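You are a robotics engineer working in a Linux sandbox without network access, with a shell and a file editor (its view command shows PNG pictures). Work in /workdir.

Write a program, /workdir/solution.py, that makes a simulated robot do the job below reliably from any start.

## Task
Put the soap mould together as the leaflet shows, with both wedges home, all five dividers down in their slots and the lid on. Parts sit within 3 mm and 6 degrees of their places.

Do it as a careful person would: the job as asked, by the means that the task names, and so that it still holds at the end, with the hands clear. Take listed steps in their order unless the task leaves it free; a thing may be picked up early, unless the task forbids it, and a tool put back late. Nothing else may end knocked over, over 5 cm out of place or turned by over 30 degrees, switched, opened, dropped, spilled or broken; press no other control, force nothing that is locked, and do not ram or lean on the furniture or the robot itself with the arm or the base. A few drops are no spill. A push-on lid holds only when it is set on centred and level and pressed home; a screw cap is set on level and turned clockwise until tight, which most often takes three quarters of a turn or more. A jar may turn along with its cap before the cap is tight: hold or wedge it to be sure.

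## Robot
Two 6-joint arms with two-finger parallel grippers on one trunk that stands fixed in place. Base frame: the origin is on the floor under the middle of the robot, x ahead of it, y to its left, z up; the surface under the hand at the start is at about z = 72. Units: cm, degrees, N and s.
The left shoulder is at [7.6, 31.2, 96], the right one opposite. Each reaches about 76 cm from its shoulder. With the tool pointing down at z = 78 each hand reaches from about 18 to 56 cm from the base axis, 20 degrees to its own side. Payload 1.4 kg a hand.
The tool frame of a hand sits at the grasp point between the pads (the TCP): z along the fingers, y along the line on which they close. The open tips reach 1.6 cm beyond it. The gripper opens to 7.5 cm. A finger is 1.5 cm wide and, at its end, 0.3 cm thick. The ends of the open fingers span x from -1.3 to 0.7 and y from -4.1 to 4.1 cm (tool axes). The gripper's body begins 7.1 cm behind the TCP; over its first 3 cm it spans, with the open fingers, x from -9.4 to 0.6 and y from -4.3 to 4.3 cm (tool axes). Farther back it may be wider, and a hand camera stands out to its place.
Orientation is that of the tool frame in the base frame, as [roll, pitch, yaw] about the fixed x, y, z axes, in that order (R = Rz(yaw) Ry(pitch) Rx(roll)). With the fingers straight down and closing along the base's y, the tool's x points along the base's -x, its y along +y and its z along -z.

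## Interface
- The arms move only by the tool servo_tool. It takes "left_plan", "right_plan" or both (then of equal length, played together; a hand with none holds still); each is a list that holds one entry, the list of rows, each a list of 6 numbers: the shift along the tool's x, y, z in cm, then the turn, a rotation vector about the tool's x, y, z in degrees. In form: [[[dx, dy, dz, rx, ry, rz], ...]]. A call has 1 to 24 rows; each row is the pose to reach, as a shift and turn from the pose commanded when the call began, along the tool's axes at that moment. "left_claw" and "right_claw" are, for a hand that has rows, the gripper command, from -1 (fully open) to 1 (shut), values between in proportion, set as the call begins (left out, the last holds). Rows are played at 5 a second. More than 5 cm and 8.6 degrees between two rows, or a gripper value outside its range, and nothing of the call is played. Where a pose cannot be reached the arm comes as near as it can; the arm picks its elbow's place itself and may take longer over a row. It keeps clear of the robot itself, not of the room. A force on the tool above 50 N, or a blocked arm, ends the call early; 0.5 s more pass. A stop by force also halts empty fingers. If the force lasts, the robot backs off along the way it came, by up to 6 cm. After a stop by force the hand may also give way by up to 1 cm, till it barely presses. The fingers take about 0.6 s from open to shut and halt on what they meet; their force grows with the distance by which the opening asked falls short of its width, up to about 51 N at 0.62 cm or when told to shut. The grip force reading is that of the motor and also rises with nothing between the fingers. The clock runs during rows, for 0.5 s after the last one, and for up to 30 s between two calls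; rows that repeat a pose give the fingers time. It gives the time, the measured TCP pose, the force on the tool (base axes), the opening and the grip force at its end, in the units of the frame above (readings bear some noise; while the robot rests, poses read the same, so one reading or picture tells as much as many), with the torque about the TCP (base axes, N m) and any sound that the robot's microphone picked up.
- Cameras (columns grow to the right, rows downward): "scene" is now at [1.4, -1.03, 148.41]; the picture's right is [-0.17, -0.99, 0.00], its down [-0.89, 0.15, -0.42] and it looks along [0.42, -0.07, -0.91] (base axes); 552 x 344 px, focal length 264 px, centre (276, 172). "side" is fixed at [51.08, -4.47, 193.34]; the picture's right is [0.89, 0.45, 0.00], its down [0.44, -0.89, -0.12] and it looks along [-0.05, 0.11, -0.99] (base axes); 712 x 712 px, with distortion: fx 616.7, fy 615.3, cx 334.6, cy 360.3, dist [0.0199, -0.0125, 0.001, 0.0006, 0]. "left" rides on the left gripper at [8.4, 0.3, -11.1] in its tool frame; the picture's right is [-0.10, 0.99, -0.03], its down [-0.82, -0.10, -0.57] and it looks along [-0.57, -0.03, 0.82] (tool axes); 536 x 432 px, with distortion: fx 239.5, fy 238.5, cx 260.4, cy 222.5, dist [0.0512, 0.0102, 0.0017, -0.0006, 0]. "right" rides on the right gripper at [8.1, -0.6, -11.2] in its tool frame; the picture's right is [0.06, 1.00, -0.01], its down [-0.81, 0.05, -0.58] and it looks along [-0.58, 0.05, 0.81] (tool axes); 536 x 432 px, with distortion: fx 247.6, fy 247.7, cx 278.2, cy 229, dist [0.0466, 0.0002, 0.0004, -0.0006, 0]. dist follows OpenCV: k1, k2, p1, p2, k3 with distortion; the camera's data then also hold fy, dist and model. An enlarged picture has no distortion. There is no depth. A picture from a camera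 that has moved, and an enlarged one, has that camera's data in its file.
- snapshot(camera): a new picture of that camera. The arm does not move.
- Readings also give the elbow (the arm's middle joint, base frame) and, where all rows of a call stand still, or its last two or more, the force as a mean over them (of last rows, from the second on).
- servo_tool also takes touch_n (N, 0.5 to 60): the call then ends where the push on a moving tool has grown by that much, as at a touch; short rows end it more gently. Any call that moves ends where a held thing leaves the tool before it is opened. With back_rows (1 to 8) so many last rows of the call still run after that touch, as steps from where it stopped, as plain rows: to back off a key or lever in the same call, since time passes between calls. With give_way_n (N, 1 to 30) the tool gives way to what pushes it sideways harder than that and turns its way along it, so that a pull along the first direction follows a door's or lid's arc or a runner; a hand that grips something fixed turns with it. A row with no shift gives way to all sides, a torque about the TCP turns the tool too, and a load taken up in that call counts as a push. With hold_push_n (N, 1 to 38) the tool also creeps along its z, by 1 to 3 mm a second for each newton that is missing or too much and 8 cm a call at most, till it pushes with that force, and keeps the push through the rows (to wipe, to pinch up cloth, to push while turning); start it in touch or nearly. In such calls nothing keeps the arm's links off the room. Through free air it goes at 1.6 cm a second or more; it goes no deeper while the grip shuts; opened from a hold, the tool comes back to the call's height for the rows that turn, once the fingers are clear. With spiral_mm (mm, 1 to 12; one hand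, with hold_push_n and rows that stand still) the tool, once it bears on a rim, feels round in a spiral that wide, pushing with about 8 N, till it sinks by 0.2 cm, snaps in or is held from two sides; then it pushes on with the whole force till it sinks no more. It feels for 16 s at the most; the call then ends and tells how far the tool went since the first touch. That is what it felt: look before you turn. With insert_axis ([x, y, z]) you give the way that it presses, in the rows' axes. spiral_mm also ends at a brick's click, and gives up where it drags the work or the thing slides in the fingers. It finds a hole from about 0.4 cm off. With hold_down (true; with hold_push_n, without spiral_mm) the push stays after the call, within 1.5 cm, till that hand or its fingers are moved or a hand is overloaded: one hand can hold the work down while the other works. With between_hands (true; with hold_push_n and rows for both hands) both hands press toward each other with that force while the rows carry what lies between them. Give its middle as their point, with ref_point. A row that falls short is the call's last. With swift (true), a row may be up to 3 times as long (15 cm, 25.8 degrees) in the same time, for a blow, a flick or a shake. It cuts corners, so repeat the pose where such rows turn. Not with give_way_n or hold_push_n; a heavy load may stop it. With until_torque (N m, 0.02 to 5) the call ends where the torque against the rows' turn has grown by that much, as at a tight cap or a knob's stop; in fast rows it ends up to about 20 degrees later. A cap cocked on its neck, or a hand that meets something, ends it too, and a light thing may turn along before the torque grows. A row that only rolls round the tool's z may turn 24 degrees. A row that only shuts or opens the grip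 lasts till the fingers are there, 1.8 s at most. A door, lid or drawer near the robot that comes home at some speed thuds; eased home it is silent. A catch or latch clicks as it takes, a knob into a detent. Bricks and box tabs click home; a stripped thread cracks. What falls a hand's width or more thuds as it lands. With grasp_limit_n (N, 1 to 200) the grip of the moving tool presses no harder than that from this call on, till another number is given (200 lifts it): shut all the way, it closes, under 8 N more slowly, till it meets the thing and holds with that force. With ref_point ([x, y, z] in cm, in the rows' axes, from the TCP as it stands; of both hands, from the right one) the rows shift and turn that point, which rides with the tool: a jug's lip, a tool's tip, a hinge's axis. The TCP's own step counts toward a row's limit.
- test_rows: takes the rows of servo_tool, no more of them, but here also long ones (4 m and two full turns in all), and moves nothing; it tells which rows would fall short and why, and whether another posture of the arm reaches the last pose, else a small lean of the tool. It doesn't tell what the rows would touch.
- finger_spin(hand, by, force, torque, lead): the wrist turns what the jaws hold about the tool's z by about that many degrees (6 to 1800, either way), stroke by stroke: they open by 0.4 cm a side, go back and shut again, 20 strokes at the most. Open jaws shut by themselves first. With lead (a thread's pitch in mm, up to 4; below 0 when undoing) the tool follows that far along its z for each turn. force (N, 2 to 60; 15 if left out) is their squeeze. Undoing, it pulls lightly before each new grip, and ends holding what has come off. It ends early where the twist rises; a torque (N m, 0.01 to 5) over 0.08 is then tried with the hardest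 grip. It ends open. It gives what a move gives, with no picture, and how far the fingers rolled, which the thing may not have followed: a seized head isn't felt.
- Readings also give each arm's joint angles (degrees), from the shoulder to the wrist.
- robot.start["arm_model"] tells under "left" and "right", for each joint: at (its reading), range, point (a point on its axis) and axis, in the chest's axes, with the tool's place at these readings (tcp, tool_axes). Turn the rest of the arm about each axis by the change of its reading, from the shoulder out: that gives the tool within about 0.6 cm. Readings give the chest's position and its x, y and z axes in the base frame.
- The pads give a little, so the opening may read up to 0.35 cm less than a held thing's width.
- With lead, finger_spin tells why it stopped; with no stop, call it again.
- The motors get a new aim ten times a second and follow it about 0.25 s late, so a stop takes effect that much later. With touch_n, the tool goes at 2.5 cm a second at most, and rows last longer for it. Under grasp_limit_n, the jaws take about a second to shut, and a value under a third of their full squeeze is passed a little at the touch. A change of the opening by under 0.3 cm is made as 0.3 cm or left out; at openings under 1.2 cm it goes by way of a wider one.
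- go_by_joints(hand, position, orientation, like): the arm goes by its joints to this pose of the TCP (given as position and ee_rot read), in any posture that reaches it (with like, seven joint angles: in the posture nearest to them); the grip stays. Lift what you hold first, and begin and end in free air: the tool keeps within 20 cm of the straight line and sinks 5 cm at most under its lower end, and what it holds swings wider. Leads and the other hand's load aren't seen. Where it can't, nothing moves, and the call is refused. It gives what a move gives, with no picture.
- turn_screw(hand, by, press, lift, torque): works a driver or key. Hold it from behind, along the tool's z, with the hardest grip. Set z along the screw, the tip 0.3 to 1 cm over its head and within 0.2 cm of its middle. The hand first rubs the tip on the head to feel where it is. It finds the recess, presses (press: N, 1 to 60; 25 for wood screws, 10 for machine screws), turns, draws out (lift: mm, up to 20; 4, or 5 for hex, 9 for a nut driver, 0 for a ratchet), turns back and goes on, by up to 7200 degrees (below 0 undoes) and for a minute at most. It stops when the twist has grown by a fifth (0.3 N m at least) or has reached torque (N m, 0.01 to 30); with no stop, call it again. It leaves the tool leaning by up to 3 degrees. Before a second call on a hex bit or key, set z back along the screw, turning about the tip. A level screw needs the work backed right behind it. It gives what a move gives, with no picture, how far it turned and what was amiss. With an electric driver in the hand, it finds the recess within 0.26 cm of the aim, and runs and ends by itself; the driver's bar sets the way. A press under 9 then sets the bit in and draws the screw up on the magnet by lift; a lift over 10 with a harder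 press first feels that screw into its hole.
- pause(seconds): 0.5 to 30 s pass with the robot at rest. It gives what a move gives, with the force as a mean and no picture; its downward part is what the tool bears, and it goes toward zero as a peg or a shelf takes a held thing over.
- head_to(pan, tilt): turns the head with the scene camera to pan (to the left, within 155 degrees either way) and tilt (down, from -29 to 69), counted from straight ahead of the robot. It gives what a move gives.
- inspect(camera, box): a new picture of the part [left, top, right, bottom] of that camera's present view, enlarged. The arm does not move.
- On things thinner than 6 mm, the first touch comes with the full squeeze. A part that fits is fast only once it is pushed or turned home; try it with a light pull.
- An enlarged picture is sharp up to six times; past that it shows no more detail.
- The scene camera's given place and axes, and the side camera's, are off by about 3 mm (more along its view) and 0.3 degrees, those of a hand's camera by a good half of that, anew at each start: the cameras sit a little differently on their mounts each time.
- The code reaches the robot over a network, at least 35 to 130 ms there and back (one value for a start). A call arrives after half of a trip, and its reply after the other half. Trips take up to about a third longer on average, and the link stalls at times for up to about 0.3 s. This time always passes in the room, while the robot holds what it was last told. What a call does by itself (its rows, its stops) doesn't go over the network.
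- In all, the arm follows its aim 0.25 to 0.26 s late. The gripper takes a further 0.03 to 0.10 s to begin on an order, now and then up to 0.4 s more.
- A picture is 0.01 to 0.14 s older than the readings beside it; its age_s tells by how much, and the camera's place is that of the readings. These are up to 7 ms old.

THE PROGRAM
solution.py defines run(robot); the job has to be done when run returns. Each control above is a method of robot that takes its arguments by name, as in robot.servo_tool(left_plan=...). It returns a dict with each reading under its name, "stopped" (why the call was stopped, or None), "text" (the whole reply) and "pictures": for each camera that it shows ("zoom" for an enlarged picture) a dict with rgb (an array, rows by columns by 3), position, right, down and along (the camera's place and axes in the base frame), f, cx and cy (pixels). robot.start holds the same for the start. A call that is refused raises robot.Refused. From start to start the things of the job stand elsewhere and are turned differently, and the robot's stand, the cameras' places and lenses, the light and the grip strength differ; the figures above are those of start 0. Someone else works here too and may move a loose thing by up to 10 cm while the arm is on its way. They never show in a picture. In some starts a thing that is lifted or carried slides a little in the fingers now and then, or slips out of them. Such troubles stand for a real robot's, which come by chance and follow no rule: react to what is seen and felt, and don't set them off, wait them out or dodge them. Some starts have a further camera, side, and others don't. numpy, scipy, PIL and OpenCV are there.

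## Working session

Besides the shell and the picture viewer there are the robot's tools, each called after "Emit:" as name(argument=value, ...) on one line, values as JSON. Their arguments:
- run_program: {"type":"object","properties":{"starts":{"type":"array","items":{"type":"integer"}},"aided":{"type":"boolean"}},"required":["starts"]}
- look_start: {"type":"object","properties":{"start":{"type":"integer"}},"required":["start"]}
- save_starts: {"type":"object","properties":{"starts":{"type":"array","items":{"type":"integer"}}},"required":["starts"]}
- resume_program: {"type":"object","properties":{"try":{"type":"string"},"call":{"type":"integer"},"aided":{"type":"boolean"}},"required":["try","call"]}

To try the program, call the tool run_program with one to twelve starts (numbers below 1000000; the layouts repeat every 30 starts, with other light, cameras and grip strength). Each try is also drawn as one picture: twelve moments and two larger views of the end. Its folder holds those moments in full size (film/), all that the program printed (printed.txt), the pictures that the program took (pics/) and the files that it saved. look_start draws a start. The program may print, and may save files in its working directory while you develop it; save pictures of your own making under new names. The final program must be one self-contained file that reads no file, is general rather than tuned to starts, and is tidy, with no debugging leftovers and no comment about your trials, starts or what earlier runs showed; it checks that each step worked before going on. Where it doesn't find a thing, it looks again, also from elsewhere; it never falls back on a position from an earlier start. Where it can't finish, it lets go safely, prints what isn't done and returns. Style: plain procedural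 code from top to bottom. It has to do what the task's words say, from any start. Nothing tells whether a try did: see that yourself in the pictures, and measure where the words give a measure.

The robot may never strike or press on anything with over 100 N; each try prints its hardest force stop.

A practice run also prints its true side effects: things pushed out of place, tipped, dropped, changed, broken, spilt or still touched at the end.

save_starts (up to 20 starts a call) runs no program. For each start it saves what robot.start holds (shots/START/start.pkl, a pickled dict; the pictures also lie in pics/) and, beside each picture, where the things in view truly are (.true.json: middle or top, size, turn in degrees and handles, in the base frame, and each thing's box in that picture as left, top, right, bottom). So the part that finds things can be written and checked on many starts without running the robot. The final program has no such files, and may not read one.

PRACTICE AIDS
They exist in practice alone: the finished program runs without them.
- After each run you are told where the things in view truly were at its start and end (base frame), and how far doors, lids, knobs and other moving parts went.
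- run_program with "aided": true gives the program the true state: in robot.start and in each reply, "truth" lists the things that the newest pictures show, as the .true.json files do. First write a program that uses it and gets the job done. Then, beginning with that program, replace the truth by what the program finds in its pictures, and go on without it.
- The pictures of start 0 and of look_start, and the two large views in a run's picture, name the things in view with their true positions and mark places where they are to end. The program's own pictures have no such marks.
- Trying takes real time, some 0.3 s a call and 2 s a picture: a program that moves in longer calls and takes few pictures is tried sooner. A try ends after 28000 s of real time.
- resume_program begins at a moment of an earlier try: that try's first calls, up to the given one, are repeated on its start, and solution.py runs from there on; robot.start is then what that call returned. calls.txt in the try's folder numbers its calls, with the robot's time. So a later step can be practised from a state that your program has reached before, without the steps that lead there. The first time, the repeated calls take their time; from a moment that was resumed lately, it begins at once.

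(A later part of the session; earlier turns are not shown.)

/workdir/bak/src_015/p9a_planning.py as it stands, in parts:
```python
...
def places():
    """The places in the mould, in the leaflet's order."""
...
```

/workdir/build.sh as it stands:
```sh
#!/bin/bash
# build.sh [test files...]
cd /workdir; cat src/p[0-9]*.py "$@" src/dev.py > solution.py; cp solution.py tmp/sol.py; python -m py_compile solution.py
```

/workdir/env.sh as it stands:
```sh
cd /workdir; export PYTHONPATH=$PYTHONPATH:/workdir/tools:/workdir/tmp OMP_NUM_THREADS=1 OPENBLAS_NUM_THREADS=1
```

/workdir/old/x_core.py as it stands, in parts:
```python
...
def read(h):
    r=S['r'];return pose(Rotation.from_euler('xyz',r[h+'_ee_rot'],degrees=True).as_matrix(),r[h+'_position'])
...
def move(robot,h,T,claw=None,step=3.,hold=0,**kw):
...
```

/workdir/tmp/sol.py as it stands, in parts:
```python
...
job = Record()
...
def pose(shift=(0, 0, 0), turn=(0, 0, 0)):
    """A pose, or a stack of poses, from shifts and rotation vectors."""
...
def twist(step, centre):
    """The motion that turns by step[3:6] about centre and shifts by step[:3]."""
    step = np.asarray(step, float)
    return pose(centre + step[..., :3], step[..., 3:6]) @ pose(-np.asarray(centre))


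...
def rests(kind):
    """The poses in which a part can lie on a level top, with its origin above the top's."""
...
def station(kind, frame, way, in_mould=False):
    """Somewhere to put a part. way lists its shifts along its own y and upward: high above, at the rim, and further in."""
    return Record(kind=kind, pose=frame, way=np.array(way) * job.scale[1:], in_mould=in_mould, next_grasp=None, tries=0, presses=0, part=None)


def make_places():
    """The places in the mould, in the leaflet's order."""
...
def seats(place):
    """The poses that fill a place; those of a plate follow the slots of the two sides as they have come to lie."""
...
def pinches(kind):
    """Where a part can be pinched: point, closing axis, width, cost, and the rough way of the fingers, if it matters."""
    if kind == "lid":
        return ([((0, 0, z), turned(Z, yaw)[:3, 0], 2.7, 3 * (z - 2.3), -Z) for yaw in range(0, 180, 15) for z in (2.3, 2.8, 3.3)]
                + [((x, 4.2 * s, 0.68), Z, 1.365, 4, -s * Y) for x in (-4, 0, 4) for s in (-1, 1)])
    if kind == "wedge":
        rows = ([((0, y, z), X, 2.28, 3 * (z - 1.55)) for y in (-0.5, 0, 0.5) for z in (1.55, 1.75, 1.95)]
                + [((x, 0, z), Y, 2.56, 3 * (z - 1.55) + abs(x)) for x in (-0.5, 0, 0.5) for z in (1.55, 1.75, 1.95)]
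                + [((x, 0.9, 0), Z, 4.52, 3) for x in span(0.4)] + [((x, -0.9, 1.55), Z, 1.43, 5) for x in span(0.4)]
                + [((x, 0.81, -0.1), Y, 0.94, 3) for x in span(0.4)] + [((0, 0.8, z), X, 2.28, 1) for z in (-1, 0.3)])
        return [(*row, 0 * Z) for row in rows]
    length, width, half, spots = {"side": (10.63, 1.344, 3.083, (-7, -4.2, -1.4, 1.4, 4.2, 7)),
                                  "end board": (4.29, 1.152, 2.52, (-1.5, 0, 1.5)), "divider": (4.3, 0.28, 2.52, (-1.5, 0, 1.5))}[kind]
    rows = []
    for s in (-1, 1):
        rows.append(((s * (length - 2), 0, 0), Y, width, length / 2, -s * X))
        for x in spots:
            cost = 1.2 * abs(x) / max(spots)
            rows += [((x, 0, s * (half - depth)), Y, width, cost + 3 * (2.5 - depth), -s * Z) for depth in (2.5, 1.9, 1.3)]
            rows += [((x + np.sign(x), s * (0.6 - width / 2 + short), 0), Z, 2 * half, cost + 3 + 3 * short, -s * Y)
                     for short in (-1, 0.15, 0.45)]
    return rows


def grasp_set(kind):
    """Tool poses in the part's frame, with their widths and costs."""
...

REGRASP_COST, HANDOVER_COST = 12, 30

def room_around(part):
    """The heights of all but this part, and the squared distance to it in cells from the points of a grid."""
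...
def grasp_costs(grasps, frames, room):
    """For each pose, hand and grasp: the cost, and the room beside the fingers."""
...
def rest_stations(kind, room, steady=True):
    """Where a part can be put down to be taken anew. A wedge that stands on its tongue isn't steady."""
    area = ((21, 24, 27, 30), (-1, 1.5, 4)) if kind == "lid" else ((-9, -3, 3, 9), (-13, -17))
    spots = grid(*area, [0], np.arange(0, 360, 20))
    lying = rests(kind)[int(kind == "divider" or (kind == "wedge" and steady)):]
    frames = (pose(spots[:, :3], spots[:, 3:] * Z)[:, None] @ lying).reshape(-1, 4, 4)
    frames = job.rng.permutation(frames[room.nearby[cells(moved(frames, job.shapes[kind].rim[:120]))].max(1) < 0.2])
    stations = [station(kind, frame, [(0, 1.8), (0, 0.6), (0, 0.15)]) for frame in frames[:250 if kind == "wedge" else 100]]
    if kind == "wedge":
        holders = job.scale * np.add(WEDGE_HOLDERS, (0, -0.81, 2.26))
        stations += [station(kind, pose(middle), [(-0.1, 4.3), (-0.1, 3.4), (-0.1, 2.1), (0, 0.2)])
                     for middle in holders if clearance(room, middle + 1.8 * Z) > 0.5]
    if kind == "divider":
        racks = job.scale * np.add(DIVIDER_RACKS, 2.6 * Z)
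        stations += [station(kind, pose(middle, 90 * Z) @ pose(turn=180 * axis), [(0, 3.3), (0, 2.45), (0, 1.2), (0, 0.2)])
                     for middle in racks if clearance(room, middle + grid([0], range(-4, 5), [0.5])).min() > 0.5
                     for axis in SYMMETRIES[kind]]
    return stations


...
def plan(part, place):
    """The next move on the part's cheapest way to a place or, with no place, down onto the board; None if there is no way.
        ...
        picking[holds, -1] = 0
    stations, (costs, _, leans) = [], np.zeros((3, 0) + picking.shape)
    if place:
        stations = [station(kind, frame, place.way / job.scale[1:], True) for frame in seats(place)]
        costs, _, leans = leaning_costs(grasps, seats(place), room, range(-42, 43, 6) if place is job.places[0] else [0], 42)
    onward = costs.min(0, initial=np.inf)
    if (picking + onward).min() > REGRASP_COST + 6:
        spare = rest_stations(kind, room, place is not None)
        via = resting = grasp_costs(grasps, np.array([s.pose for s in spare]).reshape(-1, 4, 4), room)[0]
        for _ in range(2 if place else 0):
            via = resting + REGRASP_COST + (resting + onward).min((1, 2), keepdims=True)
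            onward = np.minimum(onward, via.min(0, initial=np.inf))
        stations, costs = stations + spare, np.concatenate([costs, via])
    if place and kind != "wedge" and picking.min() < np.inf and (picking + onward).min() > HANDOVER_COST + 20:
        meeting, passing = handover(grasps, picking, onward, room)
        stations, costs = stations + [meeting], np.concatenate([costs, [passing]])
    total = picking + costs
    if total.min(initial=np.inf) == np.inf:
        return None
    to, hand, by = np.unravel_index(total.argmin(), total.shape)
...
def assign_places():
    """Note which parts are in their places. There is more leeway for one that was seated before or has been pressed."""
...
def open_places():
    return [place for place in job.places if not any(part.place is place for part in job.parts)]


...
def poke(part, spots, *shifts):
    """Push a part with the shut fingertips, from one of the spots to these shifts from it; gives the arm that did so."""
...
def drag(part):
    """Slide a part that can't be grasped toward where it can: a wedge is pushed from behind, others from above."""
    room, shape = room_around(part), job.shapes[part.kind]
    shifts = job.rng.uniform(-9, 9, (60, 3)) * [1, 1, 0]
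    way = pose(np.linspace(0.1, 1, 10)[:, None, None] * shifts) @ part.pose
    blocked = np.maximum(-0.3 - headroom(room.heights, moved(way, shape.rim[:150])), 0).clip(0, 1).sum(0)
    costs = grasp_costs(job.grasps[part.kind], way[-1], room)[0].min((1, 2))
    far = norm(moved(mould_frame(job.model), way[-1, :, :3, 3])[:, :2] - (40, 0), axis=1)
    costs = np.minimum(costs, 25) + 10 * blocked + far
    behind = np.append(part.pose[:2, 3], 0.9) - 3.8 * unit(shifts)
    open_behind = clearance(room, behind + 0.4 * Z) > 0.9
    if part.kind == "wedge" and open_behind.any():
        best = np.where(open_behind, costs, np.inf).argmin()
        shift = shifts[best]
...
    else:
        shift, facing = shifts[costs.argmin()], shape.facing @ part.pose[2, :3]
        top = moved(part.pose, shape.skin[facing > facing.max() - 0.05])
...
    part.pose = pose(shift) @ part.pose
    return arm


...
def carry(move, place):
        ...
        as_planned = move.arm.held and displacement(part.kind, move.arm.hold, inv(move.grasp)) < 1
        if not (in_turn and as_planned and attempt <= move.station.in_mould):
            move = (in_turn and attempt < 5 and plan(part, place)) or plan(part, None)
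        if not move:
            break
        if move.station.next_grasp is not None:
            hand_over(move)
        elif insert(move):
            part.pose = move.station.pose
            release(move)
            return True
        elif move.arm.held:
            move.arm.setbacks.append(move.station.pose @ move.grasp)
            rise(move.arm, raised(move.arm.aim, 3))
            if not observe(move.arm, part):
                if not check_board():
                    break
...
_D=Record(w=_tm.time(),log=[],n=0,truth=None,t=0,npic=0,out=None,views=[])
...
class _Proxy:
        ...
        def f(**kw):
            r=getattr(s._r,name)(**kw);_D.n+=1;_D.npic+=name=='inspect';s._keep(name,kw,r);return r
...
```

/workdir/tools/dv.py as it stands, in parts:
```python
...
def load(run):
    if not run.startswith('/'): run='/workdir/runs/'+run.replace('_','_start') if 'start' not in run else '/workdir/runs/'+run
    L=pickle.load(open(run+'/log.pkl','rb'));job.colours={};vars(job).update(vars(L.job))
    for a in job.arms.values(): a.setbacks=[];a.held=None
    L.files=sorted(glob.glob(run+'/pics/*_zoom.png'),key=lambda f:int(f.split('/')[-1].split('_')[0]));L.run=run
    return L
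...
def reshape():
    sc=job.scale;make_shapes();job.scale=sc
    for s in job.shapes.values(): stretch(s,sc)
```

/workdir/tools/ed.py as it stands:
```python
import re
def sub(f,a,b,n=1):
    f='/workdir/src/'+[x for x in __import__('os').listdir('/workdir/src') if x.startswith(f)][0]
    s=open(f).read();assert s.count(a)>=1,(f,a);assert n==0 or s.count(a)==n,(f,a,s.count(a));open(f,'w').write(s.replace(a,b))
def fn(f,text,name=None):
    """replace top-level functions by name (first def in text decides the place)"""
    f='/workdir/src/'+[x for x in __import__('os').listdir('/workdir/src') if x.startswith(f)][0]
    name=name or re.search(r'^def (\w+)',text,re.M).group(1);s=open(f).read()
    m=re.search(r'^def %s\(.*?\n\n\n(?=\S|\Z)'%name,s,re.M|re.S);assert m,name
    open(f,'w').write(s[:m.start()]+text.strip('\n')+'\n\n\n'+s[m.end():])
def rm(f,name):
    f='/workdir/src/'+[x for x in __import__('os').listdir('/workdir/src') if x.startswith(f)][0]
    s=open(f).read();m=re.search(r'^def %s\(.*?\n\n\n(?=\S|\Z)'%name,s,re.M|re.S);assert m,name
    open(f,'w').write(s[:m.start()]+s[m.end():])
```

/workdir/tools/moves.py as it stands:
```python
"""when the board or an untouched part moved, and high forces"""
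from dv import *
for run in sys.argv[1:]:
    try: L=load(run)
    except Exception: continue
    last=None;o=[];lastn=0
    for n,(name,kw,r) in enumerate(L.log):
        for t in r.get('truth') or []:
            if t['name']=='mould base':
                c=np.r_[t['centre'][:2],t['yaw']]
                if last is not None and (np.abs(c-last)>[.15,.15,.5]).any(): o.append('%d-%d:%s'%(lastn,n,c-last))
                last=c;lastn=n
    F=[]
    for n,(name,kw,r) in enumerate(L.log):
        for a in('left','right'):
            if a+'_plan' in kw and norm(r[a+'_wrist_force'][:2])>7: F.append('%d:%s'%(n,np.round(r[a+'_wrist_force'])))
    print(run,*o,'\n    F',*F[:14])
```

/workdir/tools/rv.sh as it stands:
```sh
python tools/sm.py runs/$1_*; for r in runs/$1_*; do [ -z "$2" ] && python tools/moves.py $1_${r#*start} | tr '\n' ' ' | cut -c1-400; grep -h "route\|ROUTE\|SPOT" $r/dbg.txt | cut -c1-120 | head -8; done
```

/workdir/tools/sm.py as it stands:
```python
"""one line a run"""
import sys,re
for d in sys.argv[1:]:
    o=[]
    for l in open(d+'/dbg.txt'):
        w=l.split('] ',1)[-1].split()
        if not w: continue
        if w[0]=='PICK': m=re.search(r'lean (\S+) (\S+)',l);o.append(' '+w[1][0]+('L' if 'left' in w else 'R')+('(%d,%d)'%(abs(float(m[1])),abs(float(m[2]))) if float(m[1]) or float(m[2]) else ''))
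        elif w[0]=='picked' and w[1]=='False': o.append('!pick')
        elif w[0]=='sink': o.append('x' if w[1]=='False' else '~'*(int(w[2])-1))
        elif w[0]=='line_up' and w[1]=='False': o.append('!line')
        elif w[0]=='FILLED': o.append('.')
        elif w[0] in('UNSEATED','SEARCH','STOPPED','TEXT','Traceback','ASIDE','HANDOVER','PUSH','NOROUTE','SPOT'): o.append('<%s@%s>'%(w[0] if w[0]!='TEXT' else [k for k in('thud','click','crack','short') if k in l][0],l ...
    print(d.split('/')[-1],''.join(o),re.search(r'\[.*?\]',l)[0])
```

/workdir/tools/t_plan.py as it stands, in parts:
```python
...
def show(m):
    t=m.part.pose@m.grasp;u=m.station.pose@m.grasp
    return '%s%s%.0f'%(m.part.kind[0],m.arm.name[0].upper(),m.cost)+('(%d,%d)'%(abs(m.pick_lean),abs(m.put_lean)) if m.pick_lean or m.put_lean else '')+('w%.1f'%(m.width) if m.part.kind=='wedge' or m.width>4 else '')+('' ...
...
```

View /workdir/runs/025_start126/film.png

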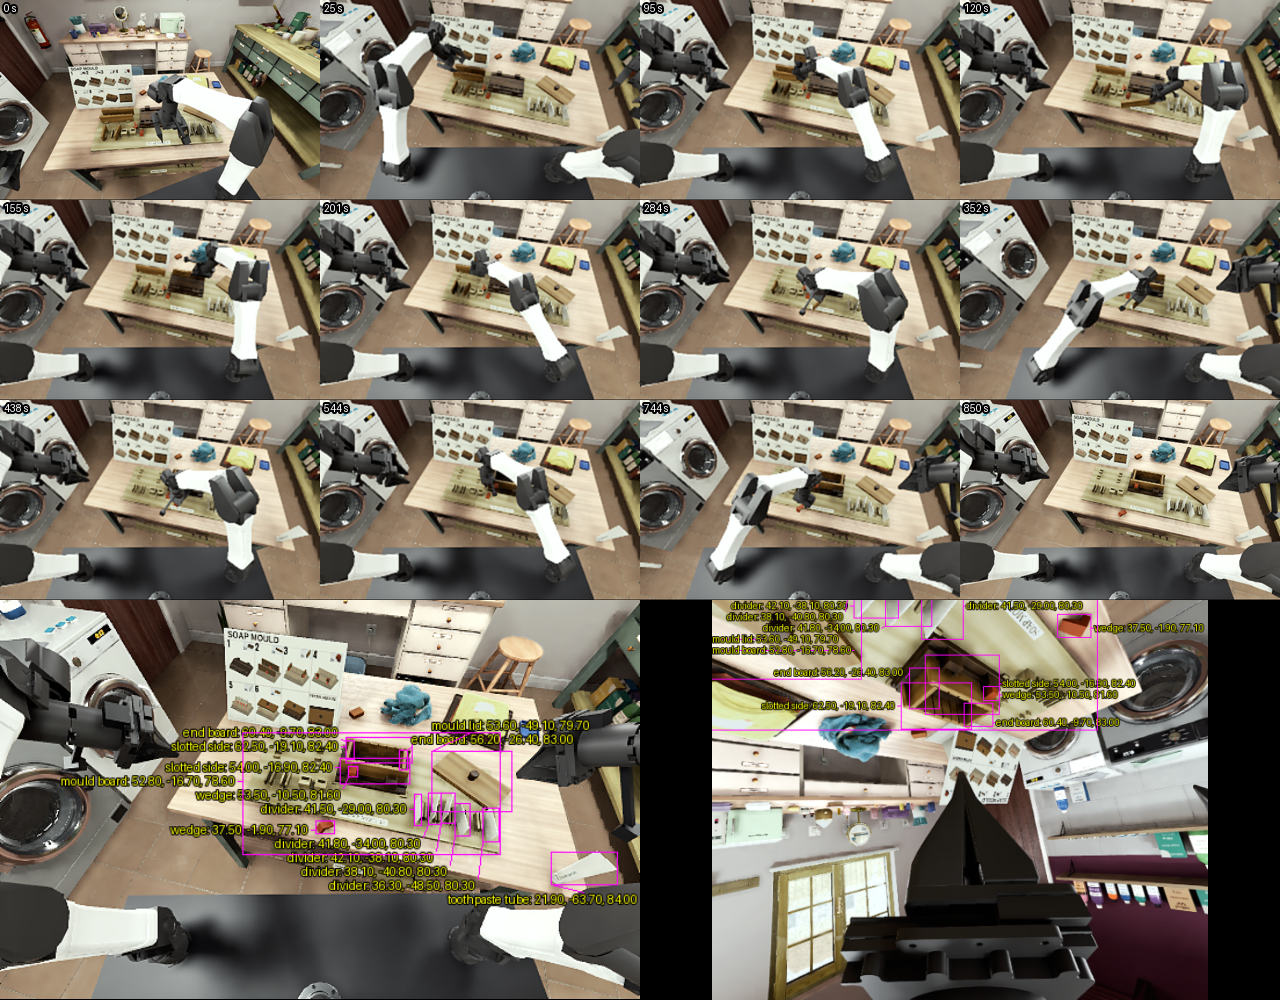

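```bash
. /workdir/env.sh; cp solution.py bak/final_025.py; cat tools/t_plan.py; ls runs/025_start126; tail -5 runs/025_start126/calls.txt | cut -c1-200
```

```text
from dv import *
import io,resource
def show(m):
    t=m.part.pose@m.grasp;u=m.station.pose@m.grasp
    return '%s%s%.0f'%(m.part.kind[0],m.arm.name[0].upper(),m.cost)+('(%d,%d)'%(abs(m.pick_lean),abs(m.put_lean)) if m.pick_lean or m.put_lean else '')+('w%.1f'%(m.width) if m.part.kind=='wedge' or m.width>4 else '')+('' if m.station.in_mould else '>%s'%('X' if m.station.next_grasp is not None else 'H' if len(m.station.way)==4 else '%d'%np.degrees(np.arccos(np.clip(m.station.pose[2,2],-1,1)))))+('x%.0f'%(m.grasp[0,3]+m.grasp[0,2]) if m.pick_lean else '')+('c%.0f'%(t[2,:3]@(8.4,0,-11.1)) if m.part.kind=='lid' else '')
kinds=sys.argv[1]
for r in sys.argv[2:]:
    L=load(r);sol._D.out=io.StringIO();reshape();t=time.time();o=[]
    job.parts=[Record(kind=k,pose=p,place=None,misses=0) for k,p in [v for v in L.views if v.npic==20][0].parts]
    job.grasps={k:grasp_set(k) for k in COUNTS if k[0] in kinds};job.places=make_places()
    for pl in job.places:
        if pl.kind[0] not in kinds:
            p=[p for p in job.parts if p.kind==pl.kind and p.place is None]
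            if p: p[0].pose=pl.pose;p[0].place=pl
            continue
        for i in range(5):
            h=holder()
            M=[m for m in(plan(p,pl) for p in ([pl.part] if pl.part else job.parts) if p.kind==pl.kind and p.place is None) if m]
            if h: h.held=None
            if not M: o.append(pl.kind[0]+'NONE');break
            m=min(M,key=lambda m:m.cost);o.append(show(m));m.part.pose=m.station.pose;pl.part=m.part
            if m.station.next_grasp is not None: a=other_arm(m.arm);a.held=m.part;a.hold=inv(m.station.next_grasp);a.opening=m.station.next_width
            if m.station.in_mould: m.part.place=pl;break
    print(r[-7:],*o,'%.0fs'%(time.time()-t),resource.getrusage(0).ru_maxrss//1000,flush=True)
calls.txt
film
film.png
pics
printed.txt
solution.py
604 844.0 s servo_tool
605 844.0 s inspect
606 844.3 s inspect
607 844.4 s inspect
608 849.6 s servo_tool
```

```bash
. /workdir/env.sh; ./build.sh; cat > tmp/j.py <<'E'
from dv import *
import io
L=load('024_66');reshape();sol._D.out=io.StringIO()
v=[v for v in L.views if v.npic==213][0]
job.parts=[Record(kind=k,pose=p,place=None,misses=0,touched=False) for k,p in v.parts]
job.grasps={'wedge':grasp_set('wedge')};job.places=make_places()
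sol.assign_places()
w=[p for p in job.parts if p.kind=='wedge' and not p.place][0];pl=open_places()[0];print(w.pose,pl.kind)
G=job.grasps['wedge'];room=room_around(w)
def desc(c):
    ok=np.isfinite(c)
    for h in (0,1):
        for wd in np.unique(G.widths):
            s=ok[h]&(G.widths==wd)
            if s.any(): 
                z=G.tools[s][:,:3,2];print('   hand',h,'w %.1f n%d min %.1f'%(wd,s.sum(),c[h][s].min()),'finger dir angles yz',np.unique(np.round(np.degrees(np.arctan2(z[:,1],-z[:,2]))/15)*15)[[0,-1]],'xz',np.unique(np.round(np.degrees(np.arctan2(z[:,0],-z[:,2]))/15)*15)[[0,-1]])
print('pick');desc(grasp_costs(G,w.pose[None],room)[0][0])
print('seat');desc(grasp_costs(G,seats(pl),room)[0][0])
S=rest_stations('wedge',room);F=np.array([s.pose for s in S]);C=grasp_costs(G,F,room)[0]
for up in np.unique(F[:,2,:3].round(2),axis=0):
    s=(np.abs(F[:,2,:3]-up)<.02).all(1);print('rest up',up,s.sum());desc(C[s].min(0))
print(plan(w,pl))
E
python tmp/j.py
```

```text
[[  0.98  -0.1    0.16  -8.79]
 [  0.19   0.5   -0.85 -12.35]
 [  0.01   0.86   0.51   0.63]
 [  0.     0.     0.     1.  ]] wedge
pick
   hand 0 w 2.2 n43 min 2.1 finger dir angles yz [-45.  -0.] xz [0. 0.]
   hand 1 w 2.2 n65 min 0.2 finger dir angles yz [-60.  -0.] xz [0. 0.]
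seat
   hand 1 w 2.2 n23 min 3.0 finger dir angles yz [15. 75.] xz [-0. -0.]
rest up [-1.  0.  0.] 54
   hand 0 w 0.9 n4 min 4.8 finger dir angles yz [  0. 180.] xz [ 60. 150.]
   hand 0 w 1.5 n16 min 6.4 finger dir angles yz [-90.  90.] xz [90. 90.]
   hand 0 w 2.5 n135 min 1.8 finger dir angles yz [  0. 180.] xz [ 45. 150.]
   hand 0 w 4.7 n25 min 4.4 finger dir angles yz [-90.  90.] xz [90. 90.]
   hand 1 w 0.9 n12 min 3.2 finger dir angles yz [  0. 180.] xz [ 60. 150.]
   hand 1 w 1.5 n16 min 5.2 finger dir angles yz [-90.  90.] xz [90. 90.]
   hand 1 w 2.5 n156 min 0.5 finger dir angles yz [  0. 180.] xz [ 45. 150.]
   hand 1 w 4.7 n28 min 3.2 finger dir angles yz [-90.  90.] xz [90. 90.]
rest up [ 0. -1.  0.] 49
   hand 0 w 1.5 n56 min 6.2 finger dir angles yz [90. 90.] xz [-90.  90.]
   hand 0 w 2.2 n150 min 1.1 finger dir angles yz [ 30. 150.] xz [-180.   -0.]
   hand 1 w 1.5 n54 min 5.2 finger dir angles yz [90. 90.] xz [-90.  90.]
   hand 1 w 2.2 n168 min 0.2 finger dir angles yz [ 30. 150.] xz [-180.   -0.]
rest up [ 0.  0. -1.] 52
   hand 0 w 0.9 n50 min 4.4 finger dir angles yz [180. 180.] xz [-180.  180.]
   hand 0 w 2.2 n62 min 2.4 finger dir angles yz [-180.  180.] xz [-180.  180.]
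   hand 0 w 2.5 n6 min 4.8 finger dir angles yz [180. 180.] xz [180. 180.]
   hand 1 w 0.9 n56 min 3.2 finger dir angles yz [180. 180.] xz [-180.  180.]
   hand 1 w 2.2 n66 min 1.2 finger dir angles yz [-180.  180.] xz [-180.  180.]
   hand 1 w 2.5 n6 min 2.5 finger dir angles yz [180. 180.] xz [180. 180.]
rest up [0. 0. 1.] 2
   hand 0 w 2.2 n57 min 1.9 finger dir angles yz [15. 60.] xz [-0. -0.]
   hand 0 w 2.5 n69 min 2.5 finger dir angles yz [0. 0.] xz [15. 60.]
   hand 1 w 2.2 n54 min 2.0 finger dir angles yz [15. 60.] xz [-0. -0.]
   hand 1 w 2.5 n51 min 2.0 finger dir angles yz [0. 0.] xz [-60. -15.]
rest up [0.   0.84 0.54] 44
   hand 0 w 2.2 n224 min 1.3 finger dir angles yz [-120.   -0.] xz [  0. 180.]
   hand 1 w 2.2 n270 min 0.2 finger dir angles yz [-120.   -0.] xz [  0. 180.]
rest up [1. 0. 0.] 51
   hand 0 w 0.9 n5 min 4.5 finger dir angles yz [  0. 180.] xz [-150.  -75.]
   hand 0 w 1.5 n14 min 6.2 finger dir angles yz [-90.  90.] xz [-90. -90.]
   hand 0 w 2.5 n117 min 1.9 finger dir angles yz [  0. 180.] xz [-150.  -30.]
   hand 0 w 4.7 n25 min 4.4 finger dir angles yz [-90.  90.] xz [-90. -90.]
   hand 1 w 0.9 n12 min 3.2 finger dir angles yz [  0. 180.] xz [-150.  -75.]
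   hand 1 w 1.5 n16 min 5.2 finger dir angles yz [-90.  90.] xz [-90. -90.]
   hand 1 w 2.5 n156 min 0.5 finger dir angles yz [  0. 180.] xz [-150.  -30.]
   hand 1 w 4.7 n28 min 3.2 finger dir angles yz [-90.  90.] xz [-90. -90.]
None
```

```bash
. /workdir/env.sh; python - <<'E'
from ed import *
sub('p9a','range(2 if place else 0)','range(4 if place else 0)')
E
sed -i 's/for i in range(5):/for i in range(7):/' tools/t_plan.py; ./build.sh; python tools/t_plan.py w 024_66 021_103 021_107 021_23 022_57 022_108 021_24; cat > tmp/j2.py <<'E'
from dv import *
import io
exec(open('tools/t_plan.py').read().split('kinds=')[0])
for run in sys.argv[1:]:
  L=load(run);reshape();sol._D.out=io.StringIO()
  job.grasps={'wedge':grasp_set('wedge')};job.places=make_places();out=[]
  for k,rest in enumerate(rests('wedge')):
    if k==0: continue
    for rep in range(3 if k==4 else 1):
      job.parts=[Record(kind=p.kind,pose=p.pose,place=p,misses=0) for p in job.places[:4]]
      w=Record(kind='wedge',pose=pose((job.rng.uniform(-12,-5),job.rng.uniform(-15,-12),0),job.rng.uniform(0,360)*Z)@rest,place=None,misses=0);job.parts.append(w);o=[]
      for i in range(7):
        m=plan(w,job.places[4+rep%2])
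        if not m: o.append('NONE');break
        o.append(show(m));w.pose=m.station.pose
        if m.station.in_mould: break
      out.append('%d: '%k+' '.join(o))
  print(run,' | '.join(out),flush=True)
E
python tmp/j2.py 024_66 021_103 022_57 021_107
```

```text
024_66 wR48w0.9>89 wL27w2.5>H wR5w2.2 wNONE 11s 236
021_103 wL4w2.3 wL45w2.6>89 wL31w2.6>H wR11w2.3 9s 253
021_107 wL4w2.3 wL38w2.5>89 wL24w2.5>H wL5w2.3 9s 254
021_23 wL5w2.2 wL34w2.4>H wL12w2.2 6s 254
022_57 wR35w1.5>89 wL8w2.2 wL49w2.5>89 wL34w2.5>H wL13w2.2 11s 254
022_108 wL40w2.3>56 wL27w2.3>H wL5w2.3 wL47w2.3>56 wL32w2.3>H wL9w2.3 14s 254
021_24 wL6w2.4 wL40w2.4>56 wL26w2.4>H wR6w2.4 9s 254
024_66 1: wL26w2.5>H wR5w2.2 | 2: wR37w2.5>89 wR24w2.5>H wR5w2.2 | 3: wR20w2.2>89 wR7w2.2 | 4: NONE | 4: NONE | 4: NONE | 5: wR59w0.9>89 wR37w2.5>89 wR24w2.5>H wR5w2.2
021_103 1: wL37w2.6>89 wL23w2.6>H wL4w2.3 | 2: wL41w2.6>89 wR26w2.6>H wL4w2.3 | 3: wL20w2.3>89 wL7w2.3 | 4: wL38w2.3>56 wL26w2.3>H wL4w2.3 | 4: wL46w2.3>56 wL34w2.3>H wL12w2.3 | 4: wL38w2.3>56 wL26w2.3>H wL4w2.3 | 5: wL50w1.0>89 wR28w2.6>H wL4w2.3
022_57 1: wL27w2.5>H wL6w2.2 | 2: wR44w2.5>89 wR30w2.5>H wL6w2.2 | 3: wL21w2.2>89 wR8w2.2 | 4: NONE | 4: NONE | 4: NONE | 5: wR65w0.9>89 wR35w1.5>89 wL8w2.2
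021_107 1: wL35w1.5>89 wL8w2.3 | 2: wL27w2.5>H wL4w2.3 | 3: wL18w2.3>89 wL6w2.3 | 4: wL21w2.3>H wL4w2.3 | 4: wL23w2.3>H wL5w2.3 | 4: wL33w2.3>56 wL21w2.3>H wL4w2.3 | 5: wR52w0.9>89 wL26w2.5>H wL4w2.3
```

```bash
. /workdir/env.sh; python - <<'E'
from ed import *
sub('p9a','''        via = resting = grasp_costs(grasps, np.array([s.pose for s in spare]).reshape(-1, 4, 4), room)[0]
        for _ in range(4 if place else 0):
            via = resting + REGRASP_COST + (resting + onward).min((1, 2), keepdims=True)
''','''        via = putting = grasp_costs(grasps, np.reshape([s.pose for s in spare], (-1, 4, 4)), room)[0]
        taking, tips = putting.copy(), [s.rest is not s.pose for s in spare]
        if any(tips):
            taking[tips] = TIPPING_COST + grasp_costs(grasps, np.array([s.rest for s in spare])[tips], room)[0]
        for _ in range(3 if place else 0):
            via = putting + REGRASP_COST + (taking + onward).min((1, 2), keepdims=True)
''')
sub('p9a','REGRASP_COST, HANDOVER_COST = 12, 30','REGRASP_COST, TIPPING_COST, HANDOVER_COST = 12, 14, 30')
sub('p9a','''    if kind == "wedge":
        holders =''','''    if kind == "wedge":
        leaning = twist([0, 0, 0, 48, 0, 0], job.scale * (0, 1.25, -2.26))
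        stations += [station(kind, s.pose @ leaning, onto_board, rest=s.pose) for s in stations if s.pose[2, 1] < -0.9]
        holders =''')
sub('p9a','''    stations = [station(kind, frame, [(0, 1.8), (0, 0.6), (0, 0.15)]) for''','''    onto_board = [(0, 1.8), (0, 0.6), (0, 0.15)]
    stations = [station(kind, frame, onto_board) for''')
fn('p9a','''
def station(kind, frame, way, in_mould=False, rest=None):
    """Somewhere to put a part.

    way lists its shifts along its own y and upward: high above, at the rim, and further in.
    rest is the pose into which it tips when it is let go, if it does.
    """
    return Record(kind=kind, pose=frame, rest=frame if rest is None else rest, way=np.array(way) * job.scale[1:],
                  in_mould=in_mould, next_grasp=None, tries=0, presses=0, part=None)
''')
sub('p9c','part.pose = move.station.pose','part.pose = move.station.rest')
sub('p9b','''+ 10 * blocked + far
''','''+ 10 * blocked + far + 5 * np.maximum(-22 - way[-1, :, 1, 3], 0)
''')
E
./build.sh; python tools/t_plan.py w 024_66 022_108;python tmp/j2.py 024_66 022_57
```

```text
024_66 wR37w2.2>42 wR4w2.2 wR47w0.9>89 wL26w2.5>H wR5w2.2 15s 254
022_108 wL40w2.3>56 wL27w2.3>H wL5w2.3 wL47w2.3>56 wL32w2.3>H wL9w2.3 19s 262
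024_66 1: wL26w2.5>H wR5w2.2 | 2: wR37w2.5>89 wR24w2.5>H wR5w2.2 | 3: wR20w2.2>89 wR7w2.2 | 4: wR49w2.2>57 wR37w2.2>41 wR4w2.2 | 4: wR49w2.2>57 wR37w2.2>42 wR4w2.2 | 4: wR50w2.2>57 wR37w2.2>41 wR4w2.2 | 5: wR55w0.9>89 wL30w2.5>H wR7w2.2
022_57 1: wL27w2.5>H wL6w2.2 | 2: wR43w2.5>41 wL22w2.2>H wL6w2.2 | 3: wL21w2.2>89 wR8w2.2 | 4: wL50w2.2>57 wR38w2.2>41 wR7w2.2 | 4: wL39w2.2>41 wL11w2.2 | 4: wL50w2.2>56 wR38w2.2>41 wR7w2.2 | 5: wR58w0.9>89 wR37w1.5>89 wL9w2.2
```

```bash
. /workdir/env.sh; cat > src/t_push.py <<'E'


def work_on(place, f=work_on):
    f(place)
    if job.model[0] < 50 and place.tries == 1:
        if place is job.places[2]:
            poke(None, [(9.0, -23.5, -1.0)], 0 * Z, 6 * Y)
        if place is job.places[9]:
            poke(None, [(-9.0, -23.5, -1.0)], 0 * Z, 7 * Y)
E
./build.sh src/t_push.py
```

```text
(no output)
```

Emit:
run_program(starts=[156,87,100,166,161,165], aided=true)

```text
start 156: the program ran to its end; ended at 538 s after 393 calls; force stops 0; side effects: none; picture: runs/026_start156/film.png
truly, at the start (base frame, cm): slotted side middle [68.4, 6.0, 80.9], turned 76.0 degrees; slotted side middle [62.9, 7.4, 80.9], turned 76.0 degrees; end board middle [54.8, 15.6, 80.3], turned 76.0 degrees; end board middle [52.7, 7.9, 80.3], turned 62.0 degrees; divider middle [41.5, -29.0, 80.3], turned 78.0 degrees; divider middle [41.7, -34.0, 80.3], turned 67.0 degrees; divider middle [42.1, -38.1, 80.3], turned 63.0 degrees; divider middle [38.1, -40.8, 80.3], turned 89.0 degrees; divider middle [36.2, -48.5, 80.3], turned 84.0 degrees; wedge middle [49.2, -5.8, 78.3], turned -108.0 degrees; wedge middle [55.4, -2.5, 78.8], turned -142.0 degrees; mould lid middle [53.6, -49.1, 79.7], turned -139.0 degrees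; mould board middle [52.7, -16.7, 78.6], turned -104.0 degrees; mould base middle [58.1, -18.0, 80.0], turned -104.0 degrees
truly, at the end (base frame, cm): slotted side middle [53.7, -17.5, 82.4], turned 76.0 degrees; slotted side middle [62.3, -19.7, 82.4], turned -104.0 degrees; end board middle [55.9, -27.0, 83.0], turned 76.0 degrees; end board middle [60.2, -10.3, 83.0], turned 76.0 degrees; divider middle [41.8, -28.4, 77.8], turned -21.0 degrees; divider middle [42.0, -33.3, 79.6], turned 76.0 degrees; divider middle [41.6, -39.0, 80.3], turned 63.0 degrees; divider middle [37.8, -41.4, 80.3], turned 89.0 degrees; divider middle [35.6, -52.0, 77.8], turned -97.0 degrees; wedge middle [53.3, -11.2, 81.6], turned -104.0 degrees; wedge middle [55.3, -3.2, 78.8], turned -144.0 degrees; mould lid middle [53.2, -49.8, 79.7], turned -139.0 degrees; toothpaste tube middle [21.9, -63.7, 84.0], turned -156.0 degrees
truly, parts that move: brown carton back bottom flap turns from 90 (shut) to 0 (open) degrees: 0 at the start, 0 to 0 on the way, 0 at the end; brown carton front bottom flap turns from 90 (shut) to 0 (open) degrees: 0 at the start, 0 to 0 on the way, 0 at the end; brown carton left bottom flap turns from 90 (shut) to 0 (open) degrees: 0 at the start, 0 to 0 on the way, 0 at the end
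05, in _work
    try: f(place)
         ~^^^^^^^
  File "solution.py", line 2028, in work_on
    f(place)
    ~^^^^^^^
  File "solution.py", line 1987, in work_on
    arm = drag(part)
  File "solution.py", line 1875, in drag
    arm = poke(part, [behind[best]], 0 * Z, shift + 2 * unit(shift))
  File "solution.py", line 2078, in g
    s=before(*a,**k) if before else None
      ~~~~~~^^^^^^^^
  File "solution.py", line 2095, in <lambda>
    _wrap('poke',lambda p,*s:dbg('PUSH',p[0],s[-1]))
                                        ~^^^
TypeError: 'types.SimpleNamespace' object is not subscriptable

start 87: the program ran to its end; ended at 1002 s after 731 calls; force stops 0; side effects: none; picture: runs/026_start87/film.png
truly, at the start (base frame, cm): slotted side middle [67.8, 23.7, 79.2], turned 90.0 degrees; slotted side middle [62.2, 23.7, 79.2], turned 90.0 degrees; end board middle [52.5, 29.8, 78.6], turned 90.0 degrees; end board middle [52.4, 24.7, 78.6], turned 90.0 degrees; divider middle [49.5, -16.1, 78.6], turned 76.0 degrees; divider middle [51.6, -21.3, 78.6], turned 89.0 degrees; divider middle [51.2, -25.1, 78.6], turned 89.0 degrees; divider middle [51.9, -28.1, 78.6], turned 88.0 degrees; divider middle [50.7, -34.3, 78.6], turned 90.0 degrees; wedge middle [56.5, 19.3, 77.2], turned 136.0 degrees; wedge middle [51.8, 1.3, 77.2], turned -84.0 degrees; mould lid middle [69.3, -31.4, 78.1], turned 167.0 degrees; toothpaste tube middle [50.2, -55.4, 82.4], turned -72.0 degrees; shampoo flask middle [63.7, -56.0, 80.6], turned -116.0 degrees
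truly, at the end (base frame, cm): slotted side middle [57.5, -1.2, 80.7], turned 92.0 degrees; slotted side middle [66.2, -1.0, 80.7], turned -88.0 degrees; end board middle [62.2, -9.7, 81.3], turned -88.0 degrees; end board middle [61.6, 7.4, 81.3], turned 92.0 degrees; divider middle [61.7, 4.3, 81.3], turned 92.0 degrees; divider middle [61.9, -1.1, 81.3], turned 92.0 degrees; divider middle [62.0, -3.8, 81.3], turned 91.0 degrees; divider middle [61.8, 1.6, 81.3], turned 92.0 degrees; divider middle [62.1, -6.5, 81.3], turned 91.0 degrees; wedge middle [55.7, -7.4, 79.9], turned -88.0 degrees; wedge middle [55.3, 4.6, 79.9], turned -88.0 degrees; mould lid middle [68.8, -30.3, 78.1], turned 169.0 degrees; toothpaste tube middle [50.2, -55.4, 82.4], turned -72.0 degrees
ace)
         ~^^^^^^^
  File "solution.py", line 2028, in work_on
    f(place)
    ~^^^^^^^
  File "solution.py", line 1987, in work_on
    arm = drag(part)
  File "solution.py", line 1879, in drag
    arm = poke(part, 0.75 * top + 0.25 * top.mean(0), -2.8 * Z, shift + unit(shift) - 2.8 * Z)
  File "solution.py", line 2078, in g
    s=before(*a,**k) if before else None
      ~~~~~~^^^^^^^^
  File "solution.py", line 2095, in <lambda>
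    _wrap('poke',lambda p,*s:dbg('PUSH',p[0],s[-1]))
                                        ~^^^
TypeError: 'types.SimpleNamespace' object is not subscriptable

start 100: the program ran to its end; ended at 220 s after 171 calls; force stops 0; side effects: none; picture: runs/026_start100/film.png
truly, at the start (base frame, cm): slotted side middle [46.7, 27.4, 76.3], turned 100.0 degrees; slotted side middle [41.1, 26.4, 76.3], turned 100.0 degrees; end board middle [30.2, 30.8, 75.7], turned 100.0 degrees; end board middle [31.1, 25.6, 75.7], turned 100.0 degrees; divider middle [36.4, -15.5, 75.7], turned 99.0 degrees; divider middle [37.9, -21.9, 75.7], turned 100.0 degrees; divider middle [37.5, -24.8, 75.7], turned 99.0 degrees; divider middle [37.4, -28.3, 75.7], turned 97.0 degrees; divider middle [39.9, -33.7, 75.7], turned 100.0 degrees; wedge middle [38.3, 15.2, 74.2], turned -147.0 degrees; wedge middle [37.0, 22.2, 74.2], turned -64.0 degrees; mould lid middle [53.2, -30.3, 75.1], turned 91.0 degrees; mould board middle [41.3, 0.0, 74.1], turned -80.0 degrees; mould base middle [46.9, 1.0, 75.4], turned -80.0 degrees; roll-on deodorant middle [41.9, 53.1, 77.3], turned -131.0 degrees; mould leaflet middle [63.9, 45.4, 85.2], turned -80.0 degrees
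truly, at the end (base frame, cm): slotted side middle [51.3, 1.8, 77.8], turned -80.0 degrees; slotted side middle [42.5, 0.2, 77.8], turned 100.0 degrees; end board middle [30.2, 30.8, 75.7], turned 100.0 degrees; end board middle [45.5, 9.5, 78.4], turned 100.0 degrees; divider middle [36.4, -15.5, 75.7], turned 99.0 degrees; divider middle [37.9, -21.9, 75.7], turned 100.0 degrees; divider middle [37.5, -24.8, 75.7], turned 99.0 degrees; divider middle [37.4, -28.3, 75.7], turned 97.0 degrees; divider middle [39.9, -33.7, 75.7], turned 100.0 degrees; wedge middle [38.3, 15.2, 74.2], turned -147.0 degrees; wedge middle [37.0, 22.2, 74.2], turned -64.0 degrees; mould lid middle [53.2, -30.3, 75.1], turned 91.0 degrees; roll-on deodorant middle [41.9, 53.1, 77.3], turned -131.0 degrees; mould leaflet middle [63.9, 45.4, 85.2], turned -80.0 degrees; mould base middle [46.9, 1.0, 75.4], turned -80.0 degrees
ile "solution.py", line 1997, in guarded
    step(*arguments)
    ~~~~^^^^^^^^^^^^
  File "solution.py", line 2105, in _work
    try: f(place)
         ~^^^^^^^
  File "solution.py", line 2031, in work_on
    poke(None, [(9.0, -23.5, -1.0)], 0 * Z, 6 * Y)
    ~~~~^^^^^^^^^^^^^^^^^^^^^^^^^^^^^^^^^^^^^^^^^^
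  File "solution.py", line 2078, in g
    s=before(*a,**k) if before else None
      ~~~~~~^^^^^^^^
  File "solution.py", line 2095, in <lambda>
    _wrap('poke',lambda p,*s:dbg('PUSH',p[0],s[-1]))
                                        ~^^^
TypeError: 'NoneType' object is not subscriptable

start 166: the program ran to its end; ended at 222 s after 163 calls; force stops 0; side effects: none; picture: runs/026_start166/film.png
truly, at the start (base frame, cm): slotted side middle [54.0, 24.0, 74.8], turned 86.0 degrees; slotted side middle [48.4, 24.4, 74.8], turned 86.0 degrees; end board middle [39.0, 31.2, 74.3], turned 86.0 degrees; end board middle [38.6, 26.1, 74.3], turned 86.0 degrees; divider middle [34.0, -15.9, 74.3], turned 96.0 degrees; divider middle [33.6, -21.4, 74.3], turned 86.0 degrees; divider middle [33.3, -25.3, 74.3], turned 86.0 degrees; divider middle [33.0, -29.2, 74.3], turned 86.0 degrees; divider middle [31.8, -34.4, 74.3], turned 87.0 degrees; wedge middle [42.0, 21.4, 72.8], turned -44.0 degrees; wedge middle [36.9, 9.3, 72.8], turned -153.0 degrees; mould lid middle [51.9, -30.3, 73.7], turned -166.0 degrees; mould board middle [42.2, -1.1, 72.6], turned -94.0 degrees; mould base middle [47.9, -1.5, 74.0], turned -94.0 degrees
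truly, at the end (base frame, cm): slotted side middle [43.5, -1.2, 76.3], turned 86.0 degrees; slotted side middle [52.3, -1.9, 76.3], turned -95.0 degrees; end board middle [39.0, 31.2, 74.3], turned 86.0 degrees; end board middle [48.6, 7.0, 76.9], turned 86.0 degrees; divider middle [34.0, -15.9, 74.3], turned 96.0 degrees; divider middle [33.6, -21.4, 74.3], turned 86.0 degrees; divider middle [33.3, -25.3, 74.3], turned 86.0 degrees; divider middle [33.0, -29.2, 74.3], turned 86.0 degrees; divider middle [31.8, -34.4, 74.3], turned 87.0 degrees; wedge middle [41.9, 21.4, 72.8], turned -44.0 degrees; wedge middle [36.9, 9.3, 72.8], turned -154.0 degrees; mould lid middle [51.9, -30.3, 73.7], turned -166.0 degrees
ile "solution.py", line 1997, in guarded
    step(*arguments)
    ~~~~^^^^^^^^^^^^
  File "solution.py", line 2105, in _work
    try: f(place)
         ~^^^^^^^
  File "solution.py", line 2031, in work_on
    poke(None, [(9.0, -23.5, -1.0)], 0 * Z, 6 * Y)
    ~~~~^^^^^^^^^^^^^^^^^^^^^^^^^^^^^^^^^^^^^^^^^^
  File "solution.py", line 2078, in g
    s=before(*a,**k) if before else None
      ~~~~~~^^^^^^^^
  File "solution.py", line 2095, in <lambda>
    _wrap('poke',lambda p,*s:dbg('PUSH',p[0],s[-1]))
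                                        ~^^^
TypeError: 'NoneType' object is not subscriptable

start 161: the program ran to its end; ended at 899 s after 695 calls; force stops 0; side effects: none; picture: runs/026_start161/film.png
truly, at the start (base frame, cm): slotted side middle [65.5, 12.5, 78.9], turned 86.0 degrees; slotted side middle [59.9, 12.9, 78.9], turned 86.0 degrees; end board middle [50.5, 19.7, 78.4], turned 86.0 degrees; end board middle [50.1, 14.5, 78.4], turned 86.0 degrees; divider middle [46.4, -27.2, 78.4], turned 74.0 degrees; divider middle [45.1, -34.3, 78.4], turned 92.0 degrees; divider middle [45.2, -36.6, 78.4], turned 86.0 degrees; divider middle [46.8, -39.4, 78.4], turned 85.0 degrees; divider middle [45.1, -42.7, 78.4], turned 82.0 degrees; wedge middle [55.0, 9.1, 77.0], turned 168.0 degrees; wedge middle [47.7, -10.6, 77.0], turned -24.0 degrees; mould lid middle [67.0, -46.5, 77.5], turned 81.0 degrees; conditioner bottle middle [58.2, 38.8, 83.8], turned 10.0 degrees; shampoo flask middle [51.8, -67.5, 79.9], turned 167.0 degrees
truly, at the end (base frame, cm): slotted side middle [55.2, -12.5, 80.5], turned 86.0 degrees; slotted side middle [64.0, -13.2, 80.5], turned -94.0 degrees; end board middle [60.3, -4.3, 81.0], turned 86.0 degrees; end board middle [59.0, -21.4, 81.0], turned 85.0 degrees; divider middle [59.8, -10.1, 81.0], turned 85.0 degrees; divider middle [59.7, -12.8, 81.0], turned 85.0 degrees; divider middle [59.3, -18.3, 81.0], turned 85.0 degrees; divider middle [59.5, -15.5, 81.0], turned 85.0 degrees; divider middle [60.1, -7.4, 81.0], turned 85.0 degrees; wedge middle [52.8, -18.5, 79.6], turned -94.0 degrees; wedge middle [53.7, -6.3, 79.6], turned -94.0 degrees; mould lid middle [67.1, -46.5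, 77.5], turned 80.0 degrees; conditioner bottle middle [58.2, 38.8, 83.8], turned 10.0 degrees
ace)
         ~^^^^^^^
  File "solution.py", line 2028, in work_on
    f(place)
    ~^^^^^^^
  File "solution.py", line 1987, in work_on
    arm = drag(part)
  File "solution.py", line 1879, in drag
    arm = poke(part, 0.75 * top + 0.25 * top.mean(0), -2.8 * Z, shift + unit(shift) - 2.8 * Z)
  File "solution.py", line 2078, in g
    s=before(*a,**k) if before else None
      ~~~~~~^^^^^^^^
  File "solution.py", line 2095, in <lambda>
    _wrap('poke',lambda p,*s:dbg('PUSH',p[0],s[-1]))
                                        ~^^^
TypeError: 'types.SimpleNamespace' object is not subscriptable

start 165: the program ran to its end; ended at 809 s after 676 calls; force stops 0; side effects: none; picture: runs/026_start165/film.png
truly, at the start (base frame, cm): slotted side middle [66.2, 8.2, 73.0], turned 85.0 degrees; slotted side middle [60.5, 8.7, 73.0], turned 85.0 degrees; end board middle [51.2, 15.8, 72.4], turned 85.0 degrees; end board middle [50.7, 10.6, 72.4], turned 85.0 degrees; divider middle [47.3, -31.8, 72.4], turned 92.0 degrees; divider middle [42.3, -38.1, 72.4], turned 75.0 degrees; divider middle [44.4, -41.3, 72.4], turned 85.0 degrees; divider middle [44.7, -46.6, 72.4], turned 87.0 degrees; divider middle [43.6, -49.2, 72.4], turned 85.0 degrees; wedge middle [49.6, -11.3, 70.8], turned 124.0 degrees; wedge middle [49.2, -1.2, 72.1], turned -95.0 degrees; mould lid middle [64.4, -52.6, 71.5], turned -7.0 degrees; mould board middle [53.8, -16.9, 70.7], turned -95.0 degrees; mould base middle [59.5, -17.5, 72.1], turned -95.0 degrees; roll-on deodorant middle [63.1, 30.9, 73.9], turned -171.0 degrees
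truly, at the end (base frame, cm): slotted side middle [55.1, -17.0, 74.6], turned 85.0 degrees; slotted side middle [64.0, -18.0, 74.6], turned -95.0 degrees; end board middle [58.7, -26.2, 75.2], turned -96.0 degrees; end board middle [60.4, -8.9, 75.2], turned 84.0 degrees; divider middle [60.1, -12.0, 75.2], turned 84.0 degrees; divider middle [59.3, -20.2, 75.2], turned 84.0 degrees; divider middle [59.6, -17.5, 75.2], turned 84.0 degrees; divider middle [59.1, -23.0, 75.2], turned 84.0 degrees; divider middle [59.8, -14.8, 75.2], turned 84.0 degrees; wedge middle [52.5, -23.0, 73.7], turned -97.0 degrees; wedge middle [53.7, -10.7, 73.7], turned -95.0 degrees; mould lid middle [59.5, -17.5, 79.1], turned 85.0 degrees; roll-on deodorant middle [63.1, 30.9, 73.9], turned -171.0 degrees; mould board middle [53.8, -17.0, 70.7], turned -95.0 degrees
truly, parts that move: brown carton back bottom flap turns from 90 (shut) to 0 (open) degrees: 0 at the start, 0 to 0 on the way, 0 at the end; brown carton back wall turns from 90 (shut) to 0 (open) degrees: 178 at the start, 178 to 178 on the way, 178 at the end
```

```bash
. /workdir/env.sh; bash tools/rv.sh 026
```

```text
026_start100  sL. sL. eL.<Traceback@171><Traceback@171> [171 p93 t219 c74 w417]
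026_start156  sR(12,0)<HANDOVER@58> sR(0,12)~~. sR(36,0). eL eR. eL eR. wR wR.<Traceback@393><Traceback@393> [393 p172 t537 c117 w898]
026_start161  sL(12,0) sR(0,24). sL(24,0) sR. eL~~. eR. wR wL wR. wL wL wR. dR. dR~~. dR. dR~. dR.<Traceback@695><Traceback@695> [695 p313 t899 c154 w1483]
026_start165  sL(12,0) sR(0,12)~~. sR(30,0)<STOPPED@133>. eR. eL eR. wR. wR wL wR. dR. dR. dR. dR. dR. lR. [676 p309 t809 c139 w1321]
026_start166  sL. sL. eL.<Traceback@163><Traceback@163> [163 p84 t222 c72 w402]
026_start87  sL(24,42)~. sL(30,0)<STOPPED@104>!pick sL(30,0)~~ sL~. eLx. eL eR. wR wL. wL wR. dL. dRx~. dR~. dR. dRx~.<Traceback@731><Traceback@731> [731 p326 t1001 c157 w1699]
026_100      F 
026_156 147-148:[-0.2 -0.2  0. ] 149-150:[-0.2 -0.2  0. ] 150-151:[ 0.  -0.2  0. ]      F 
026_161      F 
026_165      F 134:[-7. -4.  4.] 135:[-9. -3.  1.] 
026_166      F 
026_87 126-127:[-0.4  0.2  0. ] 129-130:[-1.   0.4  2. ] 130-131:[-0.3  0.2  0. ]      F 112:[-7.  1. -1.] 
```

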